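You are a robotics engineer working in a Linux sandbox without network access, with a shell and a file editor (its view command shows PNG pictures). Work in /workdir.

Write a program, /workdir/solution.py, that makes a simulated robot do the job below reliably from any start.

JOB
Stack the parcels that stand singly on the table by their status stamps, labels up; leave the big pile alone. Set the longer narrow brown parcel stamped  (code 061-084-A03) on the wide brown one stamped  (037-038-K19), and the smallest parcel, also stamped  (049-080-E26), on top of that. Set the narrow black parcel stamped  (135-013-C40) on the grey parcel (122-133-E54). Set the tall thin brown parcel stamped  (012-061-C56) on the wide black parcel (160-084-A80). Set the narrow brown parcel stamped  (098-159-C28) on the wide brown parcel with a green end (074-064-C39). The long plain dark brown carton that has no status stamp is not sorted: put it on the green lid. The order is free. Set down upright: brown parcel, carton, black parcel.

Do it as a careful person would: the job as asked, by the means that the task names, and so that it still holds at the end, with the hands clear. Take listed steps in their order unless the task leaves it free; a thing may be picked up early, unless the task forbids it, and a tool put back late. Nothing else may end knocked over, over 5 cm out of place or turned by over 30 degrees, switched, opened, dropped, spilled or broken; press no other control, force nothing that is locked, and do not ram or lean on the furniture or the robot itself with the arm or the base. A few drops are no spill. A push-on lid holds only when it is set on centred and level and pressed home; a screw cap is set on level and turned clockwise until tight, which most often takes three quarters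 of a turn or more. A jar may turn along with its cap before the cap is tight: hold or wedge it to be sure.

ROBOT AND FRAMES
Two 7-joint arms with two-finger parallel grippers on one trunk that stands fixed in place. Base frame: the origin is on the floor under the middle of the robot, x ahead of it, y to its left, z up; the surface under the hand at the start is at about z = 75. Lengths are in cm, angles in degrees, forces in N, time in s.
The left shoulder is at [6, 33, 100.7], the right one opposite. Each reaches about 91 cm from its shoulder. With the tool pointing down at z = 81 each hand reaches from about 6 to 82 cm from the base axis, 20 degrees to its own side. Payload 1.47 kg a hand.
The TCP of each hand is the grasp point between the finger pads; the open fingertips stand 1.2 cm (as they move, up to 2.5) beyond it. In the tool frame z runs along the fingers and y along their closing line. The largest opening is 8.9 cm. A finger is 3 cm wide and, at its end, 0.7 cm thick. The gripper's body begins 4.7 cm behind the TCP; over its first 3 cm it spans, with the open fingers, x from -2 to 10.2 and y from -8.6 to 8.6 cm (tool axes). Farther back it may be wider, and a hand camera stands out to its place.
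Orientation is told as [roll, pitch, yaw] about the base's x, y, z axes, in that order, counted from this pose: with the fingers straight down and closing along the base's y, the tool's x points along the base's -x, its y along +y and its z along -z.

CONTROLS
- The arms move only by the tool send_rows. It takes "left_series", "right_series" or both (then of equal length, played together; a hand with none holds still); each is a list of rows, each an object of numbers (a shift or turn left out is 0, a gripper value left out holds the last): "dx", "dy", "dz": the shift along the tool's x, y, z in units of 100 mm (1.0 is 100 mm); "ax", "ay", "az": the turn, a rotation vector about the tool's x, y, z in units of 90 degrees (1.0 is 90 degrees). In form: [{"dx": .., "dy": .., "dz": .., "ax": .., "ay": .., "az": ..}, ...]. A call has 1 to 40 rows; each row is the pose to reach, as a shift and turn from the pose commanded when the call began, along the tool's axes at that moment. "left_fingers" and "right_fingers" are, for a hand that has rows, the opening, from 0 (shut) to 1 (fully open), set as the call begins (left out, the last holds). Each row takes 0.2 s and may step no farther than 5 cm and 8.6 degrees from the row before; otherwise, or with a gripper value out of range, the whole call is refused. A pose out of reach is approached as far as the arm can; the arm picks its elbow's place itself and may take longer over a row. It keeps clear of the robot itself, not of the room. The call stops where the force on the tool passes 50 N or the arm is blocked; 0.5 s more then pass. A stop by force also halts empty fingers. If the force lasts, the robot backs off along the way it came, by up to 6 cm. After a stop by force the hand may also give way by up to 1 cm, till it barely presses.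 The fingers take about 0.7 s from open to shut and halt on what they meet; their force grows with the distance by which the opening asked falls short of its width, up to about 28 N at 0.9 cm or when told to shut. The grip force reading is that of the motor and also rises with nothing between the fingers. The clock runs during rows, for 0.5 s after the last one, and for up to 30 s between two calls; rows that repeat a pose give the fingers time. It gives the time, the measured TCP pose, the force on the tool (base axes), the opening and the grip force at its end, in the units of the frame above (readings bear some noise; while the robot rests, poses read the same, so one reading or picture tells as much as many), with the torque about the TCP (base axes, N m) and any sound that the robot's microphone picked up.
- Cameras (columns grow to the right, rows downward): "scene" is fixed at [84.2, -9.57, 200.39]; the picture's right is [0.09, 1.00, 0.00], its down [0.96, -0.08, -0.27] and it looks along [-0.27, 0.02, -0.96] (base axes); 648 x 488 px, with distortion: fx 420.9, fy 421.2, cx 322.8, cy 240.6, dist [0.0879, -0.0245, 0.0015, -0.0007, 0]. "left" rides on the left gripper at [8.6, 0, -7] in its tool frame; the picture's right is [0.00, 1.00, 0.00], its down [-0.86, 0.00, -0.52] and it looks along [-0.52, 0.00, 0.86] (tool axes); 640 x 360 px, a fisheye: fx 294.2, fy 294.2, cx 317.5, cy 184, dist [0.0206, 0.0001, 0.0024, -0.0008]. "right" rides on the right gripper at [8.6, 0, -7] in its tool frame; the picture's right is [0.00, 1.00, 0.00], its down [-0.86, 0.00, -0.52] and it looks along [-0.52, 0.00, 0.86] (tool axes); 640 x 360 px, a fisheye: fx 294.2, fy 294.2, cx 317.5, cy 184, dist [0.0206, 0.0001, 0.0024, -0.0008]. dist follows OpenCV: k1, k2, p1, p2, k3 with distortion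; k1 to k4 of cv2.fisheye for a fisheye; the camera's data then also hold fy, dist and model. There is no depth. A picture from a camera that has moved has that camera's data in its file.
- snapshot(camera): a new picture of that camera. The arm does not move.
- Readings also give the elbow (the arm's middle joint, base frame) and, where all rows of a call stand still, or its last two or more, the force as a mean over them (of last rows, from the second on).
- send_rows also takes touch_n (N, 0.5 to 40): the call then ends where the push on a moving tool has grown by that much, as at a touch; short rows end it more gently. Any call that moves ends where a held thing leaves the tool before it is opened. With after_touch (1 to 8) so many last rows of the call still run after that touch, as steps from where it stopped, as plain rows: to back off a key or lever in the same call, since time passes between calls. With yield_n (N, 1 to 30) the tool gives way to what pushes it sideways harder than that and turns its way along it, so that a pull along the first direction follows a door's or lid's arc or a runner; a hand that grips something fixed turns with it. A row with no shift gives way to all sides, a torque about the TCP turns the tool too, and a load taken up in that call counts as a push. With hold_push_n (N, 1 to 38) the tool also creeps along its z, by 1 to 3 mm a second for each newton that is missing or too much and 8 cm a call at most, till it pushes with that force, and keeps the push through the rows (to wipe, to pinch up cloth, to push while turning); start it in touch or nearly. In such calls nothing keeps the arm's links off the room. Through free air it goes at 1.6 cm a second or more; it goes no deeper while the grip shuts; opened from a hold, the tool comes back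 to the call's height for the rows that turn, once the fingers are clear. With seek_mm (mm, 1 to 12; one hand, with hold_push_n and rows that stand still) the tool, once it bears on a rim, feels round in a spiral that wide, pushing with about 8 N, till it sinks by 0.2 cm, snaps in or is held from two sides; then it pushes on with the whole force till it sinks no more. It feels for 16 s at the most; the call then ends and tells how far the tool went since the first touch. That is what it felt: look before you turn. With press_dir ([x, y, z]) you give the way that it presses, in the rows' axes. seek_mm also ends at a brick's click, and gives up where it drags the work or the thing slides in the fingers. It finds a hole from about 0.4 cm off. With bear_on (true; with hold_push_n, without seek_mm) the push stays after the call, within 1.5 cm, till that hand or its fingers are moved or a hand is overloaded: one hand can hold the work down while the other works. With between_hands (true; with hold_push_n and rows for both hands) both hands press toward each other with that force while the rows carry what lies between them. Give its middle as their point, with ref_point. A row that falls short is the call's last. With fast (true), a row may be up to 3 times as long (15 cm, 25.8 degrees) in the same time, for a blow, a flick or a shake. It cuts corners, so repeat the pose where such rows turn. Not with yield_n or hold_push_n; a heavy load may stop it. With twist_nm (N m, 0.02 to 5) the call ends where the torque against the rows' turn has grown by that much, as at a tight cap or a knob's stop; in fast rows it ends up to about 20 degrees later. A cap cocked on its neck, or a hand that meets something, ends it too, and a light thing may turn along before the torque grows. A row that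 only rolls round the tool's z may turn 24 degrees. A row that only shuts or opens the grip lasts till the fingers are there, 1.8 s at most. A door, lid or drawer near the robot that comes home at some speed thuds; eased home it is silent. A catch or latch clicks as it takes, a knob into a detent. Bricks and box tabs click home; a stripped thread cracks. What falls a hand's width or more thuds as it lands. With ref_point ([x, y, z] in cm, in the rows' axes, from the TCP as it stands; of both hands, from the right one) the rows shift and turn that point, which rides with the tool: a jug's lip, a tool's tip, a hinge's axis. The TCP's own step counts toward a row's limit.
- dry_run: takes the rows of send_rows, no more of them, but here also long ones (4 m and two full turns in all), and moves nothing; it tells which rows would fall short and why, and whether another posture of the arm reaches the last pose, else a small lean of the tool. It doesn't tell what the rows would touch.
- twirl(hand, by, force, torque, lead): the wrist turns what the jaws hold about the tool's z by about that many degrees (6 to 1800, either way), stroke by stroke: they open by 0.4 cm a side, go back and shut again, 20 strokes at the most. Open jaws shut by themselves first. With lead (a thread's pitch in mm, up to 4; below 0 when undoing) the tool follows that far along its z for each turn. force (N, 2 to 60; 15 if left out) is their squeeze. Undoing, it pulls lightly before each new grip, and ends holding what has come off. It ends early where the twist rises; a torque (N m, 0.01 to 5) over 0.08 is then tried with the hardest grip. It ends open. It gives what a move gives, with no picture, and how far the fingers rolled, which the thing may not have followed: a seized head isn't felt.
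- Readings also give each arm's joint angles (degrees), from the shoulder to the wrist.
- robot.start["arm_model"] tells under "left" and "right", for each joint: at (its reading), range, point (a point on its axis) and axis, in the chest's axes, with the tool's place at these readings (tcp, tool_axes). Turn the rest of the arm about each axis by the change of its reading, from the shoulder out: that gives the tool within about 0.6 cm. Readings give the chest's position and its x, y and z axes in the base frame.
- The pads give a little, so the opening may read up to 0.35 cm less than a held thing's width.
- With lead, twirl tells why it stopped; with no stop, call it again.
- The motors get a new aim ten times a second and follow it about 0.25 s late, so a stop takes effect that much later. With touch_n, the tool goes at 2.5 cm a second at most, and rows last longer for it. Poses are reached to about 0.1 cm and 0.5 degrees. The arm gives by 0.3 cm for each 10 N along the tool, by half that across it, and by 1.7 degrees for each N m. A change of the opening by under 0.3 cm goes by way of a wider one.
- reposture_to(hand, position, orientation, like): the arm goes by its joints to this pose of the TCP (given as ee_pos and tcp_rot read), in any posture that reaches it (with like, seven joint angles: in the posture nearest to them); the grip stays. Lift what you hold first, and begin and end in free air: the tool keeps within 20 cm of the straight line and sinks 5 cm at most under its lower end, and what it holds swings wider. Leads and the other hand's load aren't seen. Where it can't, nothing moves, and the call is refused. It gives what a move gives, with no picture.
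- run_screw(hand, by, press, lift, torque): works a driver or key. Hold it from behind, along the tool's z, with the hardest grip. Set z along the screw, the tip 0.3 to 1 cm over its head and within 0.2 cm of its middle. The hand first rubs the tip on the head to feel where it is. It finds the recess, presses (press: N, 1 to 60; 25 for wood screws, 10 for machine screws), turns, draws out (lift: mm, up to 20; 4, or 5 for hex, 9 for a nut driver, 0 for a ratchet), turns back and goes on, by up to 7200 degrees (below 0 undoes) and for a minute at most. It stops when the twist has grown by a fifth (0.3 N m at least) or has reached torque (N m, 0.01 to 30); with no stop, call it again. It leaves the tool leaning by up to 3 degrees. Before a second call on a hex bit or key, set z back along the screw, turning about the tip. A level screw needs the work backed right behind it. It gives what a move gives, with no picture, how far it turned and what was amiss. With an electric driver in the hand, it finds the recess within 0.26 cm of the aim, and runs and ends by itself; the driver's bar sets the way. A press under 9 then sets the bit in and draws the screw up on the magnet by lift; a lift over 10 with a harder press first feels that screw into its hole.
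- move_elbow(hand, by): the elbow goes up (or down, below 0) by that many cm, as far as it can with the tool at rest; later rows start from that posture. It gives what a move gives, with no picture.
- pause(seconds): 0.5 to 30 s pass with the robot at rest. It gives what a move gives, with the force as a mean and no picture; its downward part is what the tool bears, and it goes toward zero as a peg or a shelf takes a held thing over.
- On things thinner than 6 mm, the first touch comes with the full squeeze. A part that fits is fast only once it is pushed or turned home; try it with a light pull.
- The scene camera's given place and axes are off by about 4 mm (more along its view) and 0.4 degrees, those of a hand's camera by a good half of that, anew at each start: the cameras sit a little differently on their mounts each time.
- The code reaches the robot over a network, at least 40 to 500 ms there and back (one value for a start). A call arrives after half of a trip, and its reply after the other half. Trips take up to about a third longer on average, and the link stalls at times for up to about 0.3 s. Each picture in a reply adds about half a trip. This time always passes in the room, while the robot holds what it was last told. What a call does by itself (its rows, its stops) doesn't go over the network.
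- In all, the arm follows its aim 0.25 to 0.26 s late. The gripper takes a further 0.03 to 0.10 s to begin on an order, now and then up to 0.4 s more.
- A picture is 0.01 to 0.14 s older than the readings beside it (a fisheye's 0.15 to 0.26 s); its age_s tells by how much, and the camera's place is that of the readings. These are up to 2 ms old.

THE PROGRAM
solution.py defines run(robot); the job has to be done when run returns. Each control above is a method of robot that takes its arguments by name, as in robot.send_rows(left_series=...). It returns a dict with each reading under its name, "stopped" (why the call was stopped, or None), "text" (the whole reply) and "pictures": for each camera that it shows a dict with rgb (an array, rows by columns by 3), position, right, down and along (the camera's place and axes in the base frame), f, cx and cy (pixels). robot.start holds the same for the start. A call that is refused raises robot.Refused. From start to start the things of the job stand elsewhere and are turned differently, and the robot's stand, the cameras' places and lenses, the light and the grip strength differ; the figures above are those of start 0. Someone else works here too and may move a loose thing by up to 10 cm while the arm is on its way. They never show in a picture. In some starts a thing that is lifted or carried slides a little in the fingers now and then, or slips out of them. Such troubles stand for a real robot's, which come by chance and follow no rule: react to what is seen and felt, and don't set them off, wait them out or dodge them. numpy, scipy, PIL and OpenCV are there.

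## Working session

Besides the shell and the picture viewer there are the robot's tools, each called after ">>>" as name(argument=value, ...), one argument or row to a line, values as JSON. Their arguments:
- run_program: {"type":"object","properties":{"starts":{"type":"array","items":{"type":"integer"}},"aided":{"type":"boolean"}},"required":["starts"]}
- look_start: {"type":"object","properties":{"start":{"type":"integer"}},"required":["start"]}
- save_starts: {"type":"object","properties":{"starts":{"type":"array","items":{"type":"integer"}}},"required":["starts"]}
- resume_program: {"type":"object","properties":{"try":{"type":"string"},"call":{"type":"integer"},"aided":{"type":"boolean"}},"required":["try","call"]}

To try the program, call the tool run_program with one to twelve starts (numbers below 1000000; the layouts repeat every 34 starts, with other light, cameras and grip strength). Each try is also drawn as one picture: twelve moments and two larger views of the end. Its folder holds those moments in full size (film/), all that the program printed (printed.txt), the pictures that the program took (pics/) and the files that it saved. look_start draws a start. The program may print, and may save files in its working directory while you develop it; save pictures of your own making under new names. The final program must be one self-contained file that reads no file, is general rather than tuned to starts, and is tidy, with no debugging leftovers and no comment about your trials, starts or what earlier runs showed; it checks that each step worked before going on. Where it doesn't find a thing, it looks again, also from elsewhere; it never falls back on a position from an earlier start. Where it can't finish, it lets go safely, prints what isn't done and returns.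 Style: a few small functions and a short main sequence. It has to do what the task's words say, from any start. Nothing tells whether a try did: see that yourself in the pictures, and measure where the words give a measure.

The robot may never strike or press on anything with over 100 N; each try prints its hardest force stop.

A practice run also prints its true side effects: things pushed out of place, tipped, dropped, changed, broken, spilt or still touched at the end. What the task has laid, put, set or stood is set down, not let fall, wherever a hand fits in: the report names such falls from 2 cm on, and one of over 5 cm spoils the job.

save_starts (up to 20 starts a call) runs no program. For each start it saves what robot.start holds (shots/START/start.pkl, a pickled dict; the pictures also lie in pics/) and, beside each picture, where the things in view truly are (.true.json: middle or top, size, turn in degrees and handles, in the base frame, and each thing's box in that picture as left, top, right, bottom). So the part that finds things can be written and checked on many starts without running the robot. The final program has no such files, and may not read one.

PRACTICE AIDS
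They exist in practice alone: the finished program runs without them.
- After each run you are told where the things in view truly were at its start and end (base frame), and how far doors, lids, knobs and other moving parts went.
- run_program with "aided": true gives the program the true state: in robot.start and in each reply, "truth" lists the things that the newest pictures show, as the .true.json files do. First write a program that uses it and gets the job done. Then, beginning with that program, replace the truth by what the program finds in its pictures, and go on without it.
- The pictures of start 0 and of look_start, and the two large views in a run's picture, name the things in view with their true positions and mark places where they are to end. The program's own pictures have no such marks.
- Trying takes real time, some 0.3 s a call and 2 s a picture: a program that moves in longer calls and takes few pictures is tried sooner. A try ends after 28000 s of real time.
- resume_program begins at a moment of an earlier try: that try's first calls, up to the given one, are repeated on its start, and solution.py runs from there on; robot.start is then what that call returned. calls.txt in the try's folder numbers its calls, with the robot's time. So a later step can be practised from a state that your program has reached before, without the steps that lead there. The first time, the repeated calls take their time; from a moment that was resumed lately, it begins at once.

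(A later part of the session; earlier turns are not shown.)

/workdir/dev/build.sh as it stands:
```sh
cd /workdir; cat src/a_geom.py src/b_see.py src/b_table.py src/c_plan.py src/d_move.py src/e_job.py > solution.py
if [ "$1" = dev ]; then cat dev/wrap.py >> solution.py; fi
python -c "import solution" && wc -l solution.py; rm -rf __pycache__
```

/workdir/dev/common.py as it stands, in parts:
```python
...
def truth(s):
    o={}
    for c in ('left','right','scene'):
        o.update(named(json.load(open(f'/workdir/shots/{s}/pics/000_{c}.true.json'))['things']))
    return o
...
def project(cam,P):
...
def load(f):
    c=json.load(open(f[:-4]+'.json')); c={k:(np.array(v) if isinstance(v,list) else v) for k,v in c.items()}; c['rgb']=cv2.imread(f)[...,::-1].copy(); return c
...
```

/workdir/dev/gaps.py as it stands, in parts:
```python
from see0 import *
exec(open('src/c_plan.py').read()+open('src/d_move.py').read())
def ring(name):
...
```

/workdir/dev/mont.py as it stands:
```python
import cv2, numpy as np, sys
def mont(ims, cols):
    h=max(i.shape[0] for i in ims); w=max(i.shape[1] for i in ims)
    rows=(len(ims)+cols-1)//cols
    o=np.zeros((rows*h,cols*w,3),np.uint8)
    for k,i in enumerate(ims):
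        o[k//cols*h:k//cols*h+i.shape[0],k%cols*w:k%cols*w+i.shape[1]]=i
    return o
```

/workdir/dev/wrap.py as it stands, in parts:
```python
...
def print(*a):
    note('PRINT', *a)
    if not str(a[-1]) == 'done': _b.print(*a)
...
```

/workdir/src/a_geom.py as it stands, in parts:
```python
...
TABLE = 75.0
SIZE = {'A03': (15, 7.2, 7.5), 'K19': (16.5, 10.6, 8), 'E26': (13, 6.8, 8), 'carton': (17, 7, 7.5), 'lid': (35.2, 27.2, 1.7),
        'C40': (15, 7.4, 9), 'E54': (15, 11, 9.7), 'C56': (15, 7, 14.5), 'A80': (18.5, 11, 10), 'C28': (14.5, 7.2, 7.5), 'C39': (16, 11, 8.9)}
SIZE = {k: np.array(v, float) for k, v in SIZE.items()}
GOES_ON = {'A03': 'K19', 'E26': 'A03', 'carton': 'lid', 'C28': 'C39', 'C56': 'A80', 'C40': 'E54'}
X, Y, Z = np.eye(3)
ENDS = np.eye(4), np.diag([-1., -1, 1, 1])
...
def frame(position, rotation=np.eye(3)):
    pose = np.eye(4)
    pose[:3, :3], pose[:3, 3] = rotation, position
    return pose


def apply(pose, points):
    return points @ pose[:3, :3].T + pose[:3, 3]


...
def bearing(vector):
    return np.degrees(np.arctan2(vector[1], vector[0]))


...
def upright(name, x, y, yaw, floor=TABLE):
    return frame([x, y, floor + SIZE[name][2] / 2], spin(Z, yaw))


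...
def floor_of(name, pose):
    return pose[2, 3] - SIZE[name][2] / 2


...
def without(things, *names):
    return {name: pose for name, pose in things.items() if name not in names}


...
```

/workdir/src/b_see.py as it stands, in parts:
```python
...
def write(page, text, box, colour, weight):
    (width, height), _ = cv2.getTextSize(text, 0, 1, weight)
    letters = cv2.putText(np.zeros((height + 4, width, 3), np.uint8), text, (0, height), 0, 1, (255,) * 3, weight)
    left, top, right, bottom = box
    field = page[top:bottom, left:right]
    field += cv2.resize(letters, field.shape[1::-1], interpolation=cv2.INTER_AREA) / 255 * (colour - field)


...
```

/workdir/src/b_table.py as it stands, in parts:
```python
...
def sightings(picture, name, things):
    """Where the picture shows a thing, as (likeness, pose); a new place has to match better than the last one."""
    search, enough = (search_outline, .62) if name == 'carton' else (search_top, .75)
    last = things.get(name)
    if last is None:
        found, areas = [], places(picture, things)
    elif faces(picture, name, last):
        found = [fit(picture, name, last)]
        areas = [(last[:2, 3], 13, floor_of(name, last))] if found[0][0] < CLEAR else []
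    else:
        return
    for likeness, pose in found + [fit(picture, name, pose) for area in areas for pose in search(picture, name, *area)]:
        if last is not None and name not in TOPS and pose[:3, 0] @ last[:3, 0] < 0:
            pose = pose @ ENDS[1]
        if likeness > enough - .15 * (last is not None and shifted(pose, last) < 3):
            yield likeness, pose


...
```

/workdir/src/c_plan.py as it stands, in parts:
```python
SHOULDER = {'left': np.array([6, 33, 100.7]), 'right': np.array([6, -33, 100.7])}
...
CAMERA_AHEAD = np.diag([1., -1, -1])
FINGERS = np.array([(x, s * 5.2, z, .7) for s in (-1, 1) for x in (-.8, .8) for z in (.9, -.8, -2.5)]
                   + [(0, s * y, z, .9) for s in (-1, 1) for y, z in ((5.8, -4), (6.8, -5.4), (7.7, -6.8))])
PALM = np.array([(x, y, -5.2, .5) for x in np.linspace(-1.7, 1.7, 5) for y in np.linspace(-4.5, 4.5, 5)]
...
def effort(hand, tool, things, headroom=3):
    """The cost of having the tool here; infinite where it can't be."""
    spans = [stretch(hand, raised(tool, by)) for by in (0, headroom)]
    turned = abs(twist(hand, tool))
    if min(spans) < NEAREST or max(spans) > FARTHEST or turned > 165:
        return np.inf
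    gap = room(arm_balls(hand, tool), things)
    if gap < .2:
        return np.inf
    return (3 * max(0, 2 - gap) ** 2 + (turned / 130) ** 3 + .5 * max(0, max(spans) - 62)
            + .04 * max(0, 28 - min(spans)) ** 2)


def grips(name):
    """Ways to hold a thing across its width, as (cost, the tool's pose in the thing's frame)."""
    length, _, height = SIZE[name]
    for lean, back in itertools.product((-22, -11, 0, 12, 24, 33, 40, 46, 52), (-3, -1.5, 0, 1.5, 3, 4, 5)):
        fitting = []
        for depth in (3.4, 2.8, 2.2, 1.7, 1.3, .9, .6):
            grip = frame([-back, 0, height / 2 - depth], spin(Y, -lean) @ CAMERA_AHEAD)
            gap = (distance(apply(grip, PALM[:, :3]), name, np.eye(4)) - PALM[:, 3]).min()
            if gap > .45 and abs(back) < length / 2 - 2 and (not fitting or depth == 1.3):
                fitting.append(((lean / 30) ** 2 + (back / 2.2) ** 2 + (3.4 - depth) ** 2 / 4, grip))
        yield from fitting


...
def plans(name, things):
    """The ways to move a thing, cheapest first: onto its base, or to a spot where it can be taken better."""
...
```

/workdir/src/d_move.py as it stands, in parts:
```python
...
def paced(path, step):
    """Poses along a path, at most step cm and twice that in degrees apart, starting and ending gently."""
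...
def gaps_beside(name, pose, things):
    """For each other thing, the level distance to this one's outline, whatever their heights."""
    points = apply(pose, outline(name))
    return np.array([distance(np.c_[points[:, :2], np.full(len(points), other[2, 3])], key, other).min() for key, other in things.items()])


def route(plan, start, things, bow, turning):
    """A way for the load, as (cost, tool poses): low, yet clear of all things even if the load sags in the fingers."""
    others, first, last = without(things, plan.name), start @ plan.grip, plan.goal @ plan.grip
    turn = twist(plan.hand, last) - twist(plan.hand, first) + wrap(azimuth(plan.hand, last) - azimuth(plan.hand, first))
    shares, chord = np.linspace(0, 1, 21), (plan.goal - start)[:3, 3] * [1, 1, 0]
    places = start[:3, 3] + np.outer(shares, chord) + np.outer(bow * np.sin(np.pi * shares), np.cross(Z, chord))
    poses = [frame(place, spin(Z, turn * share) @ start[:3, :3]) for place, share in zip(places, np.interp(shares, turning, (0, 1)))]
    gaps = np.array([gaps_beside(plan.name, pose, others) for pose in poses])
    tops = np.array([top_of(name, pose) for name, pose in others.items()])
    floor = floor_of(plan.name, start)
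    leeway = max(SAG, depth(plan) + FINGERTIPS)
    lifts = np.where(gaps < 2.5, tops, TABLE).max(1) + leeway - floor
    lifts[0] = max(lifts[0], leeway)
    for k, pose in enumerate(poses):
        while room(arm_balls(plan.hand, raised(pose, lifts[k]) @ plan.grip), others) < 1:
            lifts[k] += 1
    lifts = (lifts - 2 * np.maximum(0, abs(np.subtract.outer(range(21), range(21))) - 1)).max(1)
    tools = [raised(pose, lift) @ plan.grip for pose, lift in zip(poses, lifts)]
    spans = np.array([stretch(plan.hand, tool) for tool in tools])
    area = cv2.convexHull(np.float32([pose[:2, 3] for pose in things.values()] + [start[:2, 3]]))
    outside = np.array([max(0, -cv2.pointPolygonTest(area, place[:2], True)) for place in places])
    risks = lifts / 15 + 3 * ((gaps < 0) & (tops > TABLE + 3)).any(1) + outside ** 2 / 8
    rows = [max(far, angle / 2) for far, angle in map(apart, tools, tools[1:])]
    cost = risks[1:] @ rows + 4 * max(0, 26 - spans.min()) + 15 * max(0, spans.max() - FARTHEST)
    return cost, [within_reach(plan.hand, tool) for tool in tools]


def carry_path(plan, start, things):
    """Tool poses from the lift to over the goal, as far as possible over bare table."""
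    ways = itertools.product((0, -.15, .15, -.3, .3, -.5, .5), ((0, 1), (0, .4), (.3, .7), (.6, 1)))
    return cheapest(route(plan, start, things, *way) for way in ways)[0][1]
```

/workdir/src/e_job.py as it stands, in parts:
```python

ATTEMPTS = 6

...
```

View /workdir/dev/a.png

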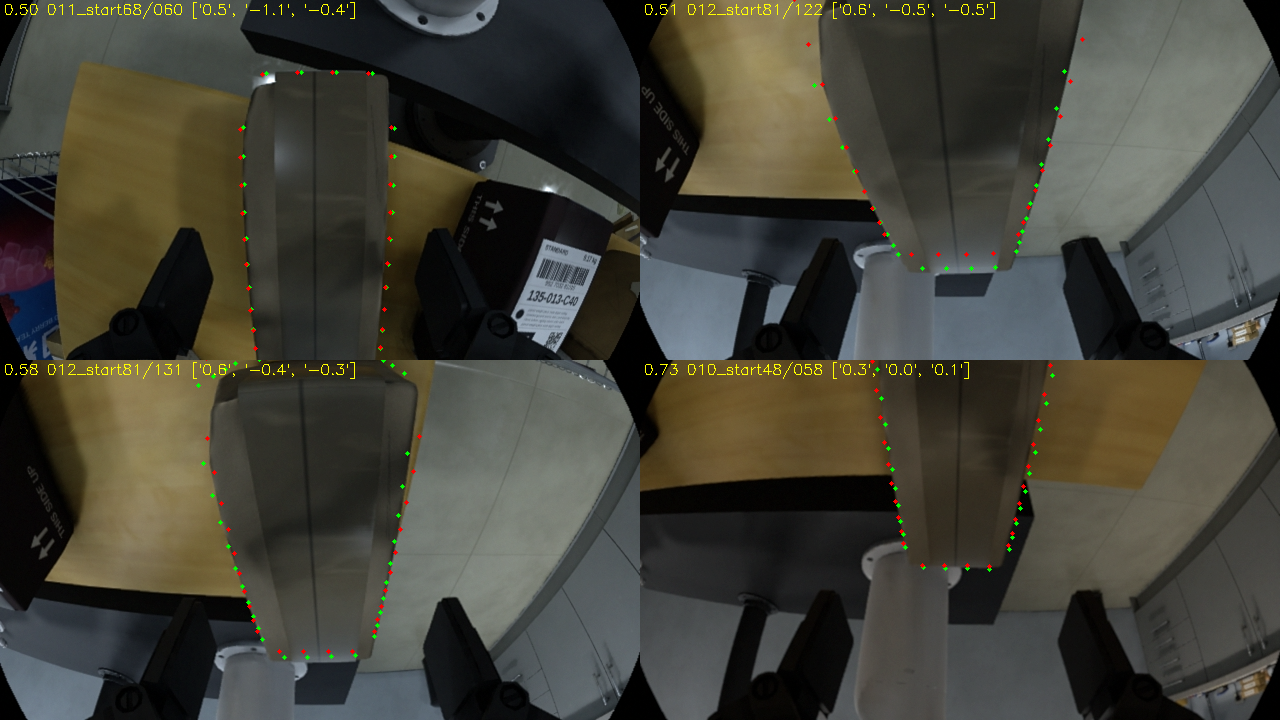

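```bash
cd /workdir && sed -i 's/(search_outline, .62)/(search_outline, .5)/' src/b_table.py && cat dev/routetest.py && cat dev/plantest.py
```

```text
import sys,time; sys.path.insert(0,'dev'); sys.path.insert(0,'.')
from common import *
from solution import *
from mont import mont
ims=[]
for s in map(int,sys.argv[1:]):
    T=truth(s); things={n:frame(t['centre'],spin(Z,t['yaw']+90*(n=='lid'))) for n,t in T.items()}
    im=np.full((450,600,3),255,np.uint8); px=lambda p:(int(300-p[1]*4.2),int(490-p[0]*4.2))
    def box(n,p,c,t=1): cv2.polylines(im,[np.array([px(apply(p,SIZE[n]*[i,j,0]/2)) for i,j in((1,1),(1,-1),(-1,-1),(-1,1))])],True,c,t)
    for n,p in things.items(): box(n,p,(0,0,0),2); cv2.putText(im,n,px(p[:3,3]),0,.4,(0,0,0))
    for k,n in enumerate(GOES_ON):
        c=[(0,0,255),(0,160,0),(255,0,0),(0,150,200),(200,0,200),(200,150,0)][k]
        for _ in range(2):
            p=plans(n,things)[0]; t0=time.time(); path=carry_path(p,things[n],things)
            P=[t@np.linalg.inv(p.grip) for t in path]
            for q in P[::2]: box(n,q,c)
            print(s,n,p.hand,p.base,'%.1fs'%(time.time()-t0),[int(q[2,3]-SIZE[n][2]/2-75) for q in P])
            things[n]=p.goal
            if p.base: break
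    ims.append(im)
cv2.imwrite('dev/a.png',mont(ims,3))
import sys,time; sys.path.insert(0,'/workdir/dev')
import common
exec(open('src/a_geom.py').read()+open('src/c_plan.py').read())
def world(s):
    return {n:upright(n,*t['centre'][:2],t['yaw']+(90 if n=='lid' else 0)) for n,t in common.truth(s).items()}
def desc(n,p,w):
    lean=np.degrees(np.arcsin(p.grip[2,0])); o={k:v for k,v in w.items() if k!=n}
    b=w[GOES_ON[n]]
    return '%s %s c%.1f %s lean%.0f back%.1f d%.1f tw%.0f>%.0f room%.1f/%.1f st%.0f/%.1f off%.1f ask%.0f'%(n,p.base,p.cost,p.hand[0],lean,-p.grip[0,3]*np.sign(p.grip[0,0]),SIZE[n][2]/2-p.grip[2,3],twist(p.hand,w[n]@p.grip),twist(p.hand,p.goal@p.grip),room(arm_balls(p.hand,w[n]@p.grip),o),room(arm_balls(p.hand,p.goal@p.grip),o),stretch(p.hand,w[n]@p.grip),stretch(p.hand,p.goal@p.grip),np.linalg.norm((p.goal-b)[:2,3]),wrap(bearing(p.goal[:3,0])-bearing(b[:3,0]),180))
if __name__=='__main__':
  for s in range(20):
    w=world(s); t=time.time(); print('--',s)
    for n in GOES_ON:
      for k in range(3):
        P=plans(n,w)
        if not P: print('   ',n,'NONE'); b=GOES_ON[n]; w[n]=upright(n,*w[b][:2,3],0,top_of(b,w[b])); break
        p=P[0]
        if p.cost>5 or k: print('   ',desc(n,p,w))
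        w[n]=p.goal
        if p.base: break
  print(time.time()-t)
```

```bash
cd /workdir && cat > dev/expo.py <<'E'
import sys,time; sys.path.insert(0,'dev'); sys.path.insert(0,'.')
import common
from mont import mont
exec(''.join(open('src/'+f).read() for f in('a_geom.py','c_plan.py','d_move.py')))
if len(sys.argv)>1: exec(open(sys.argv[1]).read())
ims=[]; tot={n:[] for n in GOES_ON}
for s in range(20):
    things={n:upright(n,*t['centre'][:2],t['yaw']+(90 if n=='lid' else 0)) for n,t in common.truth(s).items()}
    im=np.full((300,320,3),255,np.uint8); px=lambda p:(int(160-p[1]*3),int(320-p[0]*3))
    def box(n,p,c,t=1): cv2.polylines(im,[np.array([px(apply(p,SIZE[n]*[i,j,0]/2)) for i,j in((1,1),(1,-1),(-1,-1),(-1,1))])],True,c,t)
    for n in GOES_ON:
        for _ in range(3):
            p=plans(n,things)[0]; path=carry_path(p,things[n],things); o=without(things,n)
            P=[t@np.linalg.inv(p.grip) for t in paced([things[n]@p.grip,path[0]],2)+paced(path,2.5)]
            edge=high=0
            if n=='C56':
                for k,q in o.items(): box(k,q,(0,0,0),2)
            for q in P:
                g=dict(zip(o,gaps_beside(n,q,o))); h=floor_of(n,q)-TABLE
                safe=any(all(abs((q-o[k])[:3,3]@o[k][:3,:2])<SIZE[k][:2]/2-1.5) for k in o if k==p.base)
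                e=any(g[k]<0 and k!='lid' for k in o) and not safe; hi=n=='C56' and h>11 and not safe and not e
                edge+=e; high+=hi
                if n=='C56': box(n,q,(0,0,255) if e else (0,160,255) if hi else (0,180,0))
            tot[n].append((edge,high,len(P))); things[n]=p.goal
            if p.base: break
    ims.append(im)
for n,v in tot.items(): print(n,np.round(np.sum(v,0)/20,1))
print(np.round(np.sum([np.sum(v,0) for v in tot.values()],0)/20,1))
cv2.imwrite('dev/a.png',mont(ims[:12],4))
E
time python dev/expo.py
```

```text
A03 [ 4.2  0.  31.6]
E26 [12.4  0.  43. ]
carton [ 3.6  0.  39.2]
C28 [ 3.7  0.  27.1]
C56 [ 3.2 10.4 28. ]
C40 [ 3.2  0.  27.7]
[ 30.2  10.4 196.6]
real	1m41.703s
user	1m41.824s
sys	0m0.040s
```

View /workdir/dev/a.png

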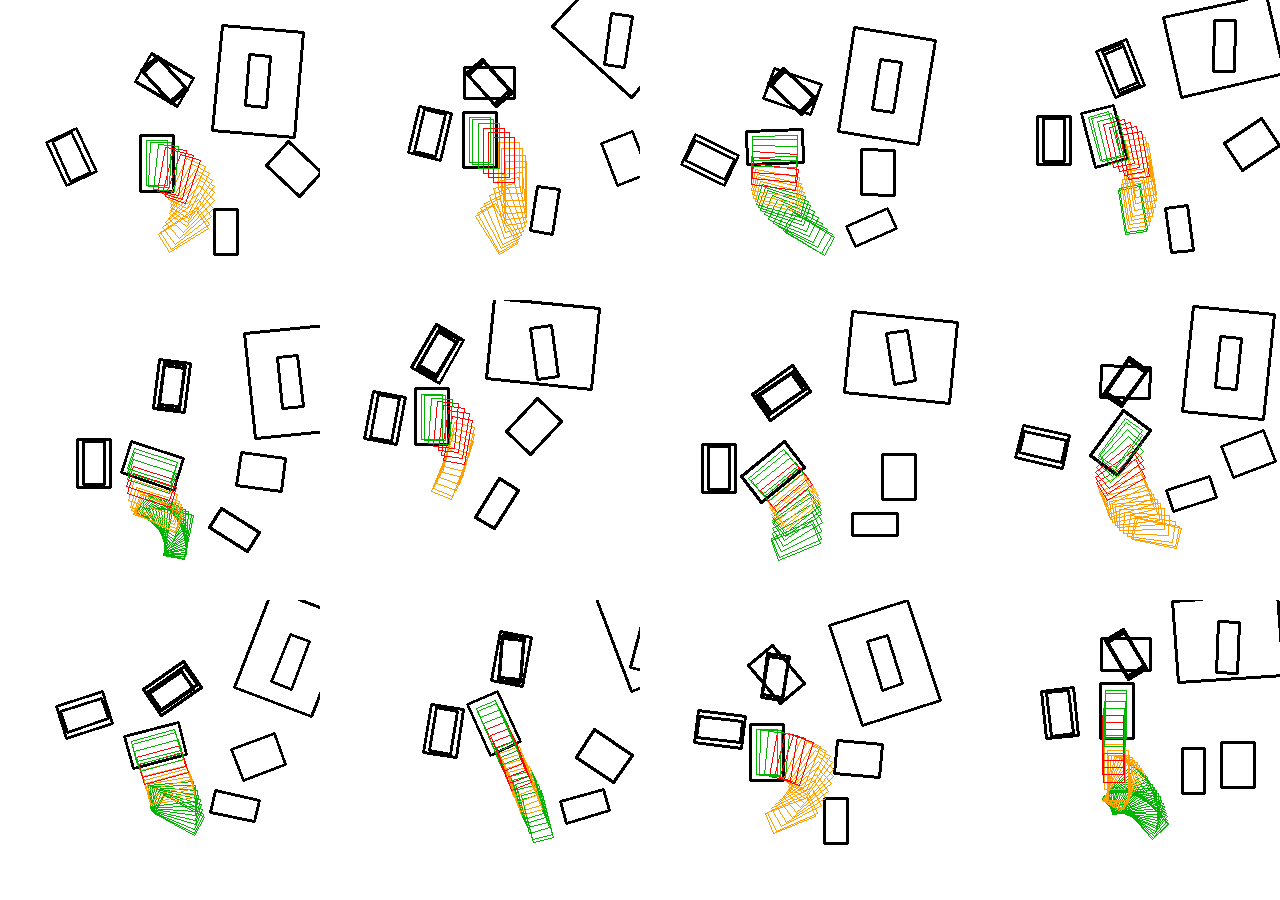

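```bash
cd /workdir && python - <<'E'
p='src/a_geom.py'; s=open(p).read()
s=s.replace("'C56': 'A80', 'C40': 'E54'}","'C40': 'E54', 'C56': 'A80'}")
open(p,'w').write(s)
p='src/d_move.py'; s=open(p).read()
s=s.replace("lifts = (lifts - 2 * np.maximum(0,","lifts = (lifts - 4 * np.maximum(0,")
s=s.replace("""    risks = lifts / 15 + 3 * ((gaps < 0) & (tops > TABLE + 3)).any(1) + outside ** 2 / 8
""","""    over_edge = ((gaps < 0) & (tops > TABLE + 3)).any(1)
    may_topple = lifts * (SIZE[plan.name][2] / SIZE[plan.name][1]) ** 2 > 47
    risks = lifts / 15 + 3 * (over_edge | may_topple) + outside ** 2 / 8
""")
open(p,'w').write(s)
E
python dev/expo.py
```

```text
A03 [ 4.1  0.  32.6]
E26 [12.8  0.  44.5]
carton [ 3.5  0.  39.6]
C28 [ 3.8  0.  28.2]
C40 [ 3.   0.  28.2]
C56 [ 3.2  4.7 28.8]
[ 30.4   4.7 202. ]
```

```bash
cd /workdir && cat > dev/stress.py <<'E'
import sys,time,pickle; sys.path.insert(0,'dev'); sys.path.insert(0,'.')
import common
exec(''.join(open('src/'+f).read() for f in('a_geom.py','c_plan.py','d_move.py')))
part=int(sys.argv[1]); rng=np.random.default_rng(part); bad=[]; count={'move':0,'slip':0}
def solvable(n,w):
    w=dict(w)
    for _ in range(3):
        P=plans(n,w)
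        if not P: return False
        if P[0].base: return True
        w[n]=P[0].goal
    return False
for s in range(part,20,2):
    things={n:upright(n,*t['centre'][:2],t['yaw']+(90 if n=='lid' else 0)) for n,t in common.truth(s).items()}
    for n in GOES_ON:
        for _ in range(3):
            p=plans(n,things)[0]; path=carry_path(p,things[n],things); o=without(things,n)
            P=[t@np.linalg.inv(p.grip) for t in paced(path,2.5)]
            trials=[]
            while len(trials)<3:
                a=rng.uniform(0,6.28); q=frame(rng.uniform(5,10)*np.array([np.cos(a),np.sin(a),0]))@things[n]
                if gaps_beside(n,q,o).min()>1.5 and q[0,3]>24: trials.append(('move',q))
            for k in rng.integers(0,min(len(P),16),4):
                q=upright(n,*(P[k][:2,3]+rng.normal(0,.8,2)),bearing(P[k][:3,0])+rng.normal(0,6))
                if gaps_beside(n,q,o).min()>0: trials.append(('slip',q))
            for kind,q in trials:
                count[kind]+=1; w={**things,n:q}
                if not solvable(n,w):
                    g=gaps_beside(n,q,o); print(s,n,kind,np.round(q[:2,3]),list(o)[g.argmin()],'%.1f'%g.min(),flush=True); bad.append((s,n,kind,w))
            things[n]=p.goal
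            if p.base: break
print(count); pickle.dump(bad,open('dev/bad%d.pkl'%part,'wb'))
E
export OMP_NUM_THREADS=1; (timeout 570 python dev/stress.py 0 > dev/c0.txt &  timeout 570 python dev/stress.py 1 > dev/c1.txt; wait); cat dev/c0.txt dev/c1.txt
```

```text
14 carton move [ 57. -28.] E54 1.7
14 C40 slip [53. -6.] E54 1.1
14 C40 slip [52. -7.] E54 0.5
16 C28 slip [54. 32.] C39 0.1
{'move': 186, 'slip': 166}
7 E26 slip [50. -9.] A80 2.8
11 carton slip [ 50. -49.] E54 0.7
11 C40 slip [ 51. -29.] E54 1.5
15 E26 move [45. 26.] C56 2.1
{'move': 210, 'slip': 193}
```

```bash
cd /workdir && cat > dev/stress2.py <<'E'
import sys,time,pickle; sys.path.insert(0,'dev'); sys.path.insert(0,'.')
exec(''.join(open('src/'+f).read() for f in('a_geom.py','c_plan.py','d_move.py')))
bad=pickle.load(open('dev/bad0.pkl','rb'))+pickle.load(open('dev/bad1.pkl','rb'))
H0=HAND.copy()
for s,n,kind,w in bad:
    out=[]
    for d in (0,.4,.8,1.2):
        HAND=H0.copy(); HAND[:len(FINGERS),1]-=d*np.sign(HAND[:len(FINGERS),1])
        P=plans(n,w); out.append('%.0f%s'%(P[0].cost,'' if P[0].base else 's') if P else '--')
    o=without(w,n)
    takes=sum(effort(h,w[n]@e@g,o,10)<np.inf for h in SHOULDER for _,g in grips(n) for e in ENDS)
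    print(s,n,kind,out,takes)
E
python dev/stress2.py
```

```text
14 carton move ['--', '17s', '14s', '12s'] 41
14 C40 slip ['--', '--', '--', '--'] 0
14 C40 slip ['--', '--', '16', '11'] 27
16 C28 slip ['--', '--', '--', '--'] 0
7 E26 slip ['--', '16s', '11', '9'] 125
11 carton slip ['--', '--', '--', '--'] 0
11 C40 slip ['--', '--', '11', '7'] 72
15 E26 move ['--', '19s', '17s', '15s'] 33
```

```bash
cd /workdir && python - <<'E'
import sys; sys.path.insert(0,'dev')
from common import *
p=load('runs/012_start85/pics/060_right.png')
cam=dict(p); cam.update(position=np.array([8.6,0,-7]),right=np.array([0,1.,0]),down=np.array([-.856,0,-.517]),along=np.array([-.517,0,.856]))
k=50; y,z=np.meshgrid(np.arange(-9,9,1/k),np.arange(3,-6,-1/k))
uv=project(cam,np.stack([np.full_like(y,1.5),y,z],-1)).astype(np.float32)
im=np.clip(255*(cv2.remap(p['rgb'][...,::-1],uv[...,0],uv[...,1],cv2.INTER_CUBIC)/255.)**.5,0,255).astype(np.uint8).copy()
for a in range(-9,9): cv2.line(im,((a+9)*k,0),((a+9)*k,9*k),(255,200,0),1); cv2.putText(im,str(a),((a+9)*k+2,12),0,.45,(0,0,255))
for b in range(-6,3): cv2.line(im,(0,(3-b)*k),(18*k,(3-b)*k),(255,200,0),1); cv2.putText(im,str(b),(2,(3-b)*k-2),0,.45,(0,0,255))
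cv2.imwrite('dev/a.png',im)
E
```

```text
(no output)
```

View /workdir/dev/a.png

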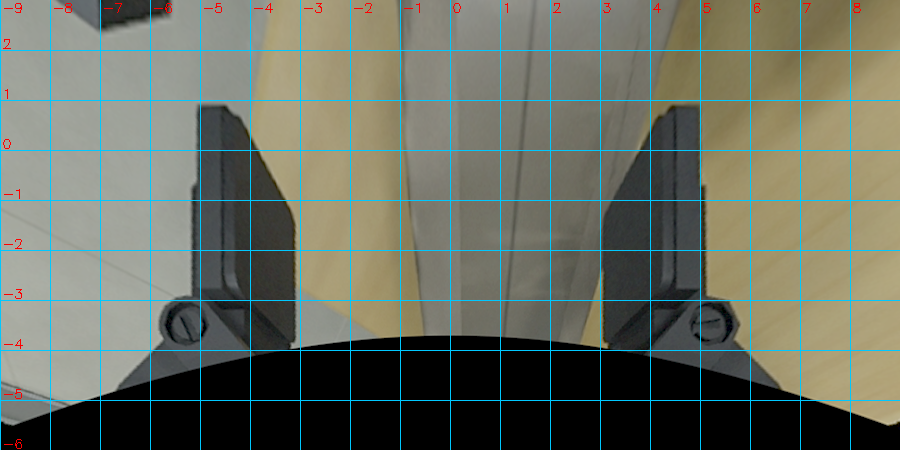

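```bash
cd /workdir && python - <<'E'
p='src/c_plan.py'; s=open(p).read()
s=s.replace("""FINGERS = np.array([(x, s * 5.2, z, .7) for s in (-1, 1) for x in (-.8, .8) for z in (.9, -.8, -2.5)]
                   + [(0, s * y, z, .9) for s in (-1, 1) for y, z in ((5.8, -4), (6.8, -5.4), (7.7, -6.8))])""",
"""FINGERS = np.array([(x, s * 4.7, z, .5) for s in (-1, 1) for x in (-1.1, 1.1) for z in (.8, -.6, -2)]
                   + [(0, s * y, z, .9) for s in (-1, 1) for y, z in ((5.1, -3.5), (6.3, -5.2), (7.7, -6.8))])""")
s=s.replace("3 * max(0, 2 - gap) ** 2","3 * max(0, 2.5 - gap) ** 2")
open(p,'w').write(s)
p='src/e_job.py'; s=open(p).read()
s=s.replace("ATTEMPTS = 6","ATTEMPTS = 8")
open(p,'w').write(s)
E
python dev/stress2.py; python dev/plantest.py | grep -v '^--' | cut -c1-120
```

```text
14 carton move ['20s', '18s', '16s', '14s'] 65
14 C40 slip ['--', '--', '14', '9'] 207
14 C40 slip ['24', '19', '14', '10'] 82
16 C28 slip ['--', '--', '--', '--'] 0
7 E26 slip ['19', '16', '12s', '10s'] 272
11 carton slip ['--', '--', '--', '21'] 8
11 C40 slip ['--', '13', '9', '6'] 139
15 E26 move ['24s', '21s', '19s', '16s'] 36
    A03 K19 c5.1 r lean33 back-1.5 d2.2 tw-18>23 room2.3/3.5 st29/61.9 off1.0 ask-17
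    C40 None c5.7 l lean12 back3.0 d3.4 tw75>33 room2.8/2.6 st50/52.9 off22.2 ask-77
    C40 E54 c0.1 r lean0 back-0.0 d3.4 tw-43>62 room5.9/4.3 st28/40.9 off0.0 ask0
    carton lid c8.3 r lean46 back1.5 d1.3 tw147>0 room2.4/4.4 st41/63.9 off3.0 ask-57
    A03 None c12.6 l lean0 back-0.0 d1.3 tw47>18 room1.2/4.1 st55/50.7 off33.6 ask79
    A03 K19 c3.0 r lean33 back-0.0 d2.2 tw-77>36 room3.0/3.5 st33/60.8 off0.0 ask-14
    carton lid c5.4 r lean40 back1.5 d1.7 tw-127>0 room5.5/4.0 st25/62.4 off0.0 ask76
    A03 K19 c6.5 r lean-22 back-3.0 d1.3 tw-15>146 room1.9/4.5 st51/60.5 off0.0 ask0
    A03 None c10.6 r lean0 back-1.5 d1.3 tw-26>-39 room1.8/2.6 st60/38.6 off55.0 ask0
    A03 K19 c3.9 l lean40 back1.5 d1.7 tw30>-21 room4.4/4.0 st51/62.4 off0.0 ask-0
    E26 None c8.8 r lean0 back1.5 d3.4 tw-75>-43 room3.0/3.1 st57/31.3 off58.6 ask0
    E26 A03 c3.9 l lean40 back1.5 d1.7 tw34>-21 room2.8/4.6 st49/63.2 off0.0 ask0
    carton None c8.1 r lean0 back-0.0 d3.4 tw-12>63 room15.8/9.4 st27/31.6 off49.2 ask-24
    carton lid c4.8 r lean33 back1.5 d2.2 tw85>0 room18.0/3.5 st27/62.7 off3.0 ask-76
    carton None c8.8 r lean-11 back-1.5 d1.3 tw1>7 room2.1/5.5 st39/46.7 off42.0 ask-54
    carton lid c2.7 r lean33 back0.0 d2.2 tw11>12 room3.3/3.5 st28/62.0 off0.0 ask-74
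    A03 K19 c6.2 l lean24 back3.0 d1.3 tw56>-12 room2.0/4.5 st54/61.1 off0.0 ask17
    E26 A03 c5.1 r lean40 back-0.0 d1.7 tw-77>-71 room2.2/4.5 st48/63.2 off1.0 ask0
    A03 None c9.6 r lean-11 back-1.5 d1.3 tw-7>-58 room2.5/3.1 st51/59.8 off25.9 ask-49
    A03 K19 c4.4 r lean40 back1.5 d1.7 tw-78>-25 room5.2/4.0 st51/61.9 off0.0 ask7
    carton lid c11.1 r lean40 back3.0 d1.7 tw131>0 room13.6/4.0 st41/63.9 off6.0 ask-35
    A03 K19 c9.4 l lean24 back1.5 d1.3 tw59>12 room1.5/4.5 st45/61.2 off1.0 ask-48
    carton lid c5.4 r lean24 back4.0 d2.8 tw104>18 room2.0/3.0 st30/59.3 off0.0 ask0
    A03 None c13.7 r lean0 back0.0 d1.3 tw-24>49 room2.0/5.4 st55/57.9 off25.9 ask-30
    A03 K19 c8.5 r lean46 back1.5 d1.3 tw64>0 room2.5/4.4 st47/62.7 off1.0 ask-69
    E26 None c7.9 l lean0 back0.0 d3.4 tw-40>34 room5.2/2.8 st34/33.6 off49.2 ask-21
    E26 A03 c4.8 r lean46 back3.0 d2.2 tw-73>0 room5.5/4.1 st38/61.6 off0.0 ask0
    carton lid c7.1 r lean33 back1.5 d2.2 tw40>0 room2.1/3.5 st22/63.7 off3.0 ask84
    A03 None c10.9 r lean0 back-0.0 d3.4 tw51>12 room2.8/7.5 st48/49.4 off34.9 ask19
    A03 K19 c7.8 l lean52 back1.5 d0.9 tw88>0 room2.8/4.7 st61/63.2 off0.0 ask-30
    E26 None c9.7 r lean0 back0.0 d3.4 tw74>9 room4.0/2.5 st55/55.8 off28.1 ask49
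    E26 A03 c5.6 l lean52 back3.0 d2.2 tw84>0 room2.5/4.1 st60/61.8 off0.0 ask0
    carton None c6.4 r lean-11 back0.0 d3.4 tw16>11 room4.4/6.5 st25/54.2 off34.0 ask30
    carton lid c2.0 r lean33 back1.5 d2.2 tw16>-0 room4.8/3.5 st36/61.6 off0.0 ask0
    carton None c8.4 r lean-22 back0.0 d2.8 tw10>2 room16.3/4.7 st25/51.5 off36.4 ask-50
    carton lid c3.7 r lean33 back0.0 d2.2 tw3>12 room3.7/3.5 st29/62.6 off3.0 ask-39
    A03 K19 c8.0 l lean46 back-1.5 d1.3 tw101>0 room2.5/4.4 st57/62.7 off1.0 ask37
    E26 None c7.5 r lean12 back-0.0 d3.4 tw-66>-30 room3.0/3.5 st57/48.9 off35.0 ask12
    E26 A03 c3.2 l lean40 back1.5 d1.7 tw46>0 room2.5/4.6 st46/61.9 off0.0 ask-0
    A03 K19 c5.5 l lean33 back1.5 d2.2 tw-33>0 room2.4/3.5 st42/61.7 off0.0 ask-81
    carton lid c5.4 r lean33 back0.0 d2.2 tw157>-12 room8.0/3.5 st28/61.7 off3.0 ask66
    A03 None c8.9 r lean0 back0.0 d3.4 tw-54>7 room3.8/3.0 st52/51.2 off26.8 ask-44
    A03 K19 c5.8 r lean40 back1.5 d1.7 tw10>13 room2.7/4.0 st36/62.5 off0.0 ask-40
    carton lid c5.0 r lean40 back1.5 d1.7 tw-105>19 room9.2/4.0 st26/62.6 off3.0 ask-0
    A03 None c8.0 r lean12 back1.5 d3.4 tw87>8 room2.6/6.4 st41/44.7 off30.1 ask38
    A03 K19 c3.8 l lean40 back1.5 d1.7 tw83>14 room3.7/4.0 st57/61.8 off0.0 ask-0
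    carton lid c6.0 r lean40 back1.5 d1.7 tw136>25 room11.9/4.0 st23/61.9 off0.0 ask-53
2.694976806640625
```

```bash
cd /workdir && sed -i 's/(-3, -1.5, 0, 1.5, 3, 4, 5)):/(-6, -4.5, -3, -1.5, 0, 1.5, 3, 4, 5, 6, 7)):/; s/abs(back) < length \/ 2 - 2 and/abs(back) < length \/ 2 - 1.2 and/' src/c_plan.py && python dev/stress2.py && python dev/plantest.py | grep -v '^--' | grep -E 'back-?[4-7]'
```

```text
14 carton move ['20s', '18s', '16s', '14s'] 139
14 C40 slip ['--', '--', '14', '9'] 307
14 C40 slip ['22', '17', '13', '10'] 135
16 C28 slip ['--', '--', '--', '--'] 0
7 E26 slip ['19', '16', '12s', '10s'] 357
11 carton slip ['--', '--', '29', '21'] 32
11 C40 slip ['21', '13', '9', '6'] 192
15 E26 move ['23s', '20s', '19s', '16s'] 68
    A03 K19 c12.3 r lean33 back6.0 d1.3 tw-41>56 room1.8/4.4 st24/59.3 off0.0 ask0
    carton lid c5.4 r lean24 back4.0 d2.8 tw104>18 room2.0/3.0 st30/59.3 off0.0 ask0
```

```bash
cd /workdir && sed -i 's/(-6, -4.5, -3, -1.5, 0, 1.5, 3, 4, 5, 6, 7)):/(-4.5, -3, -1.5, 0, 1.5, 3, 4, 5)):/; s/abs(back) < length \/ 2 - 1.2 and/abs(back) < length \/ 2 - 1.8 and/' src/c_plan.py && bash dev/build.sh dev
```

```text
909 solution.py
```

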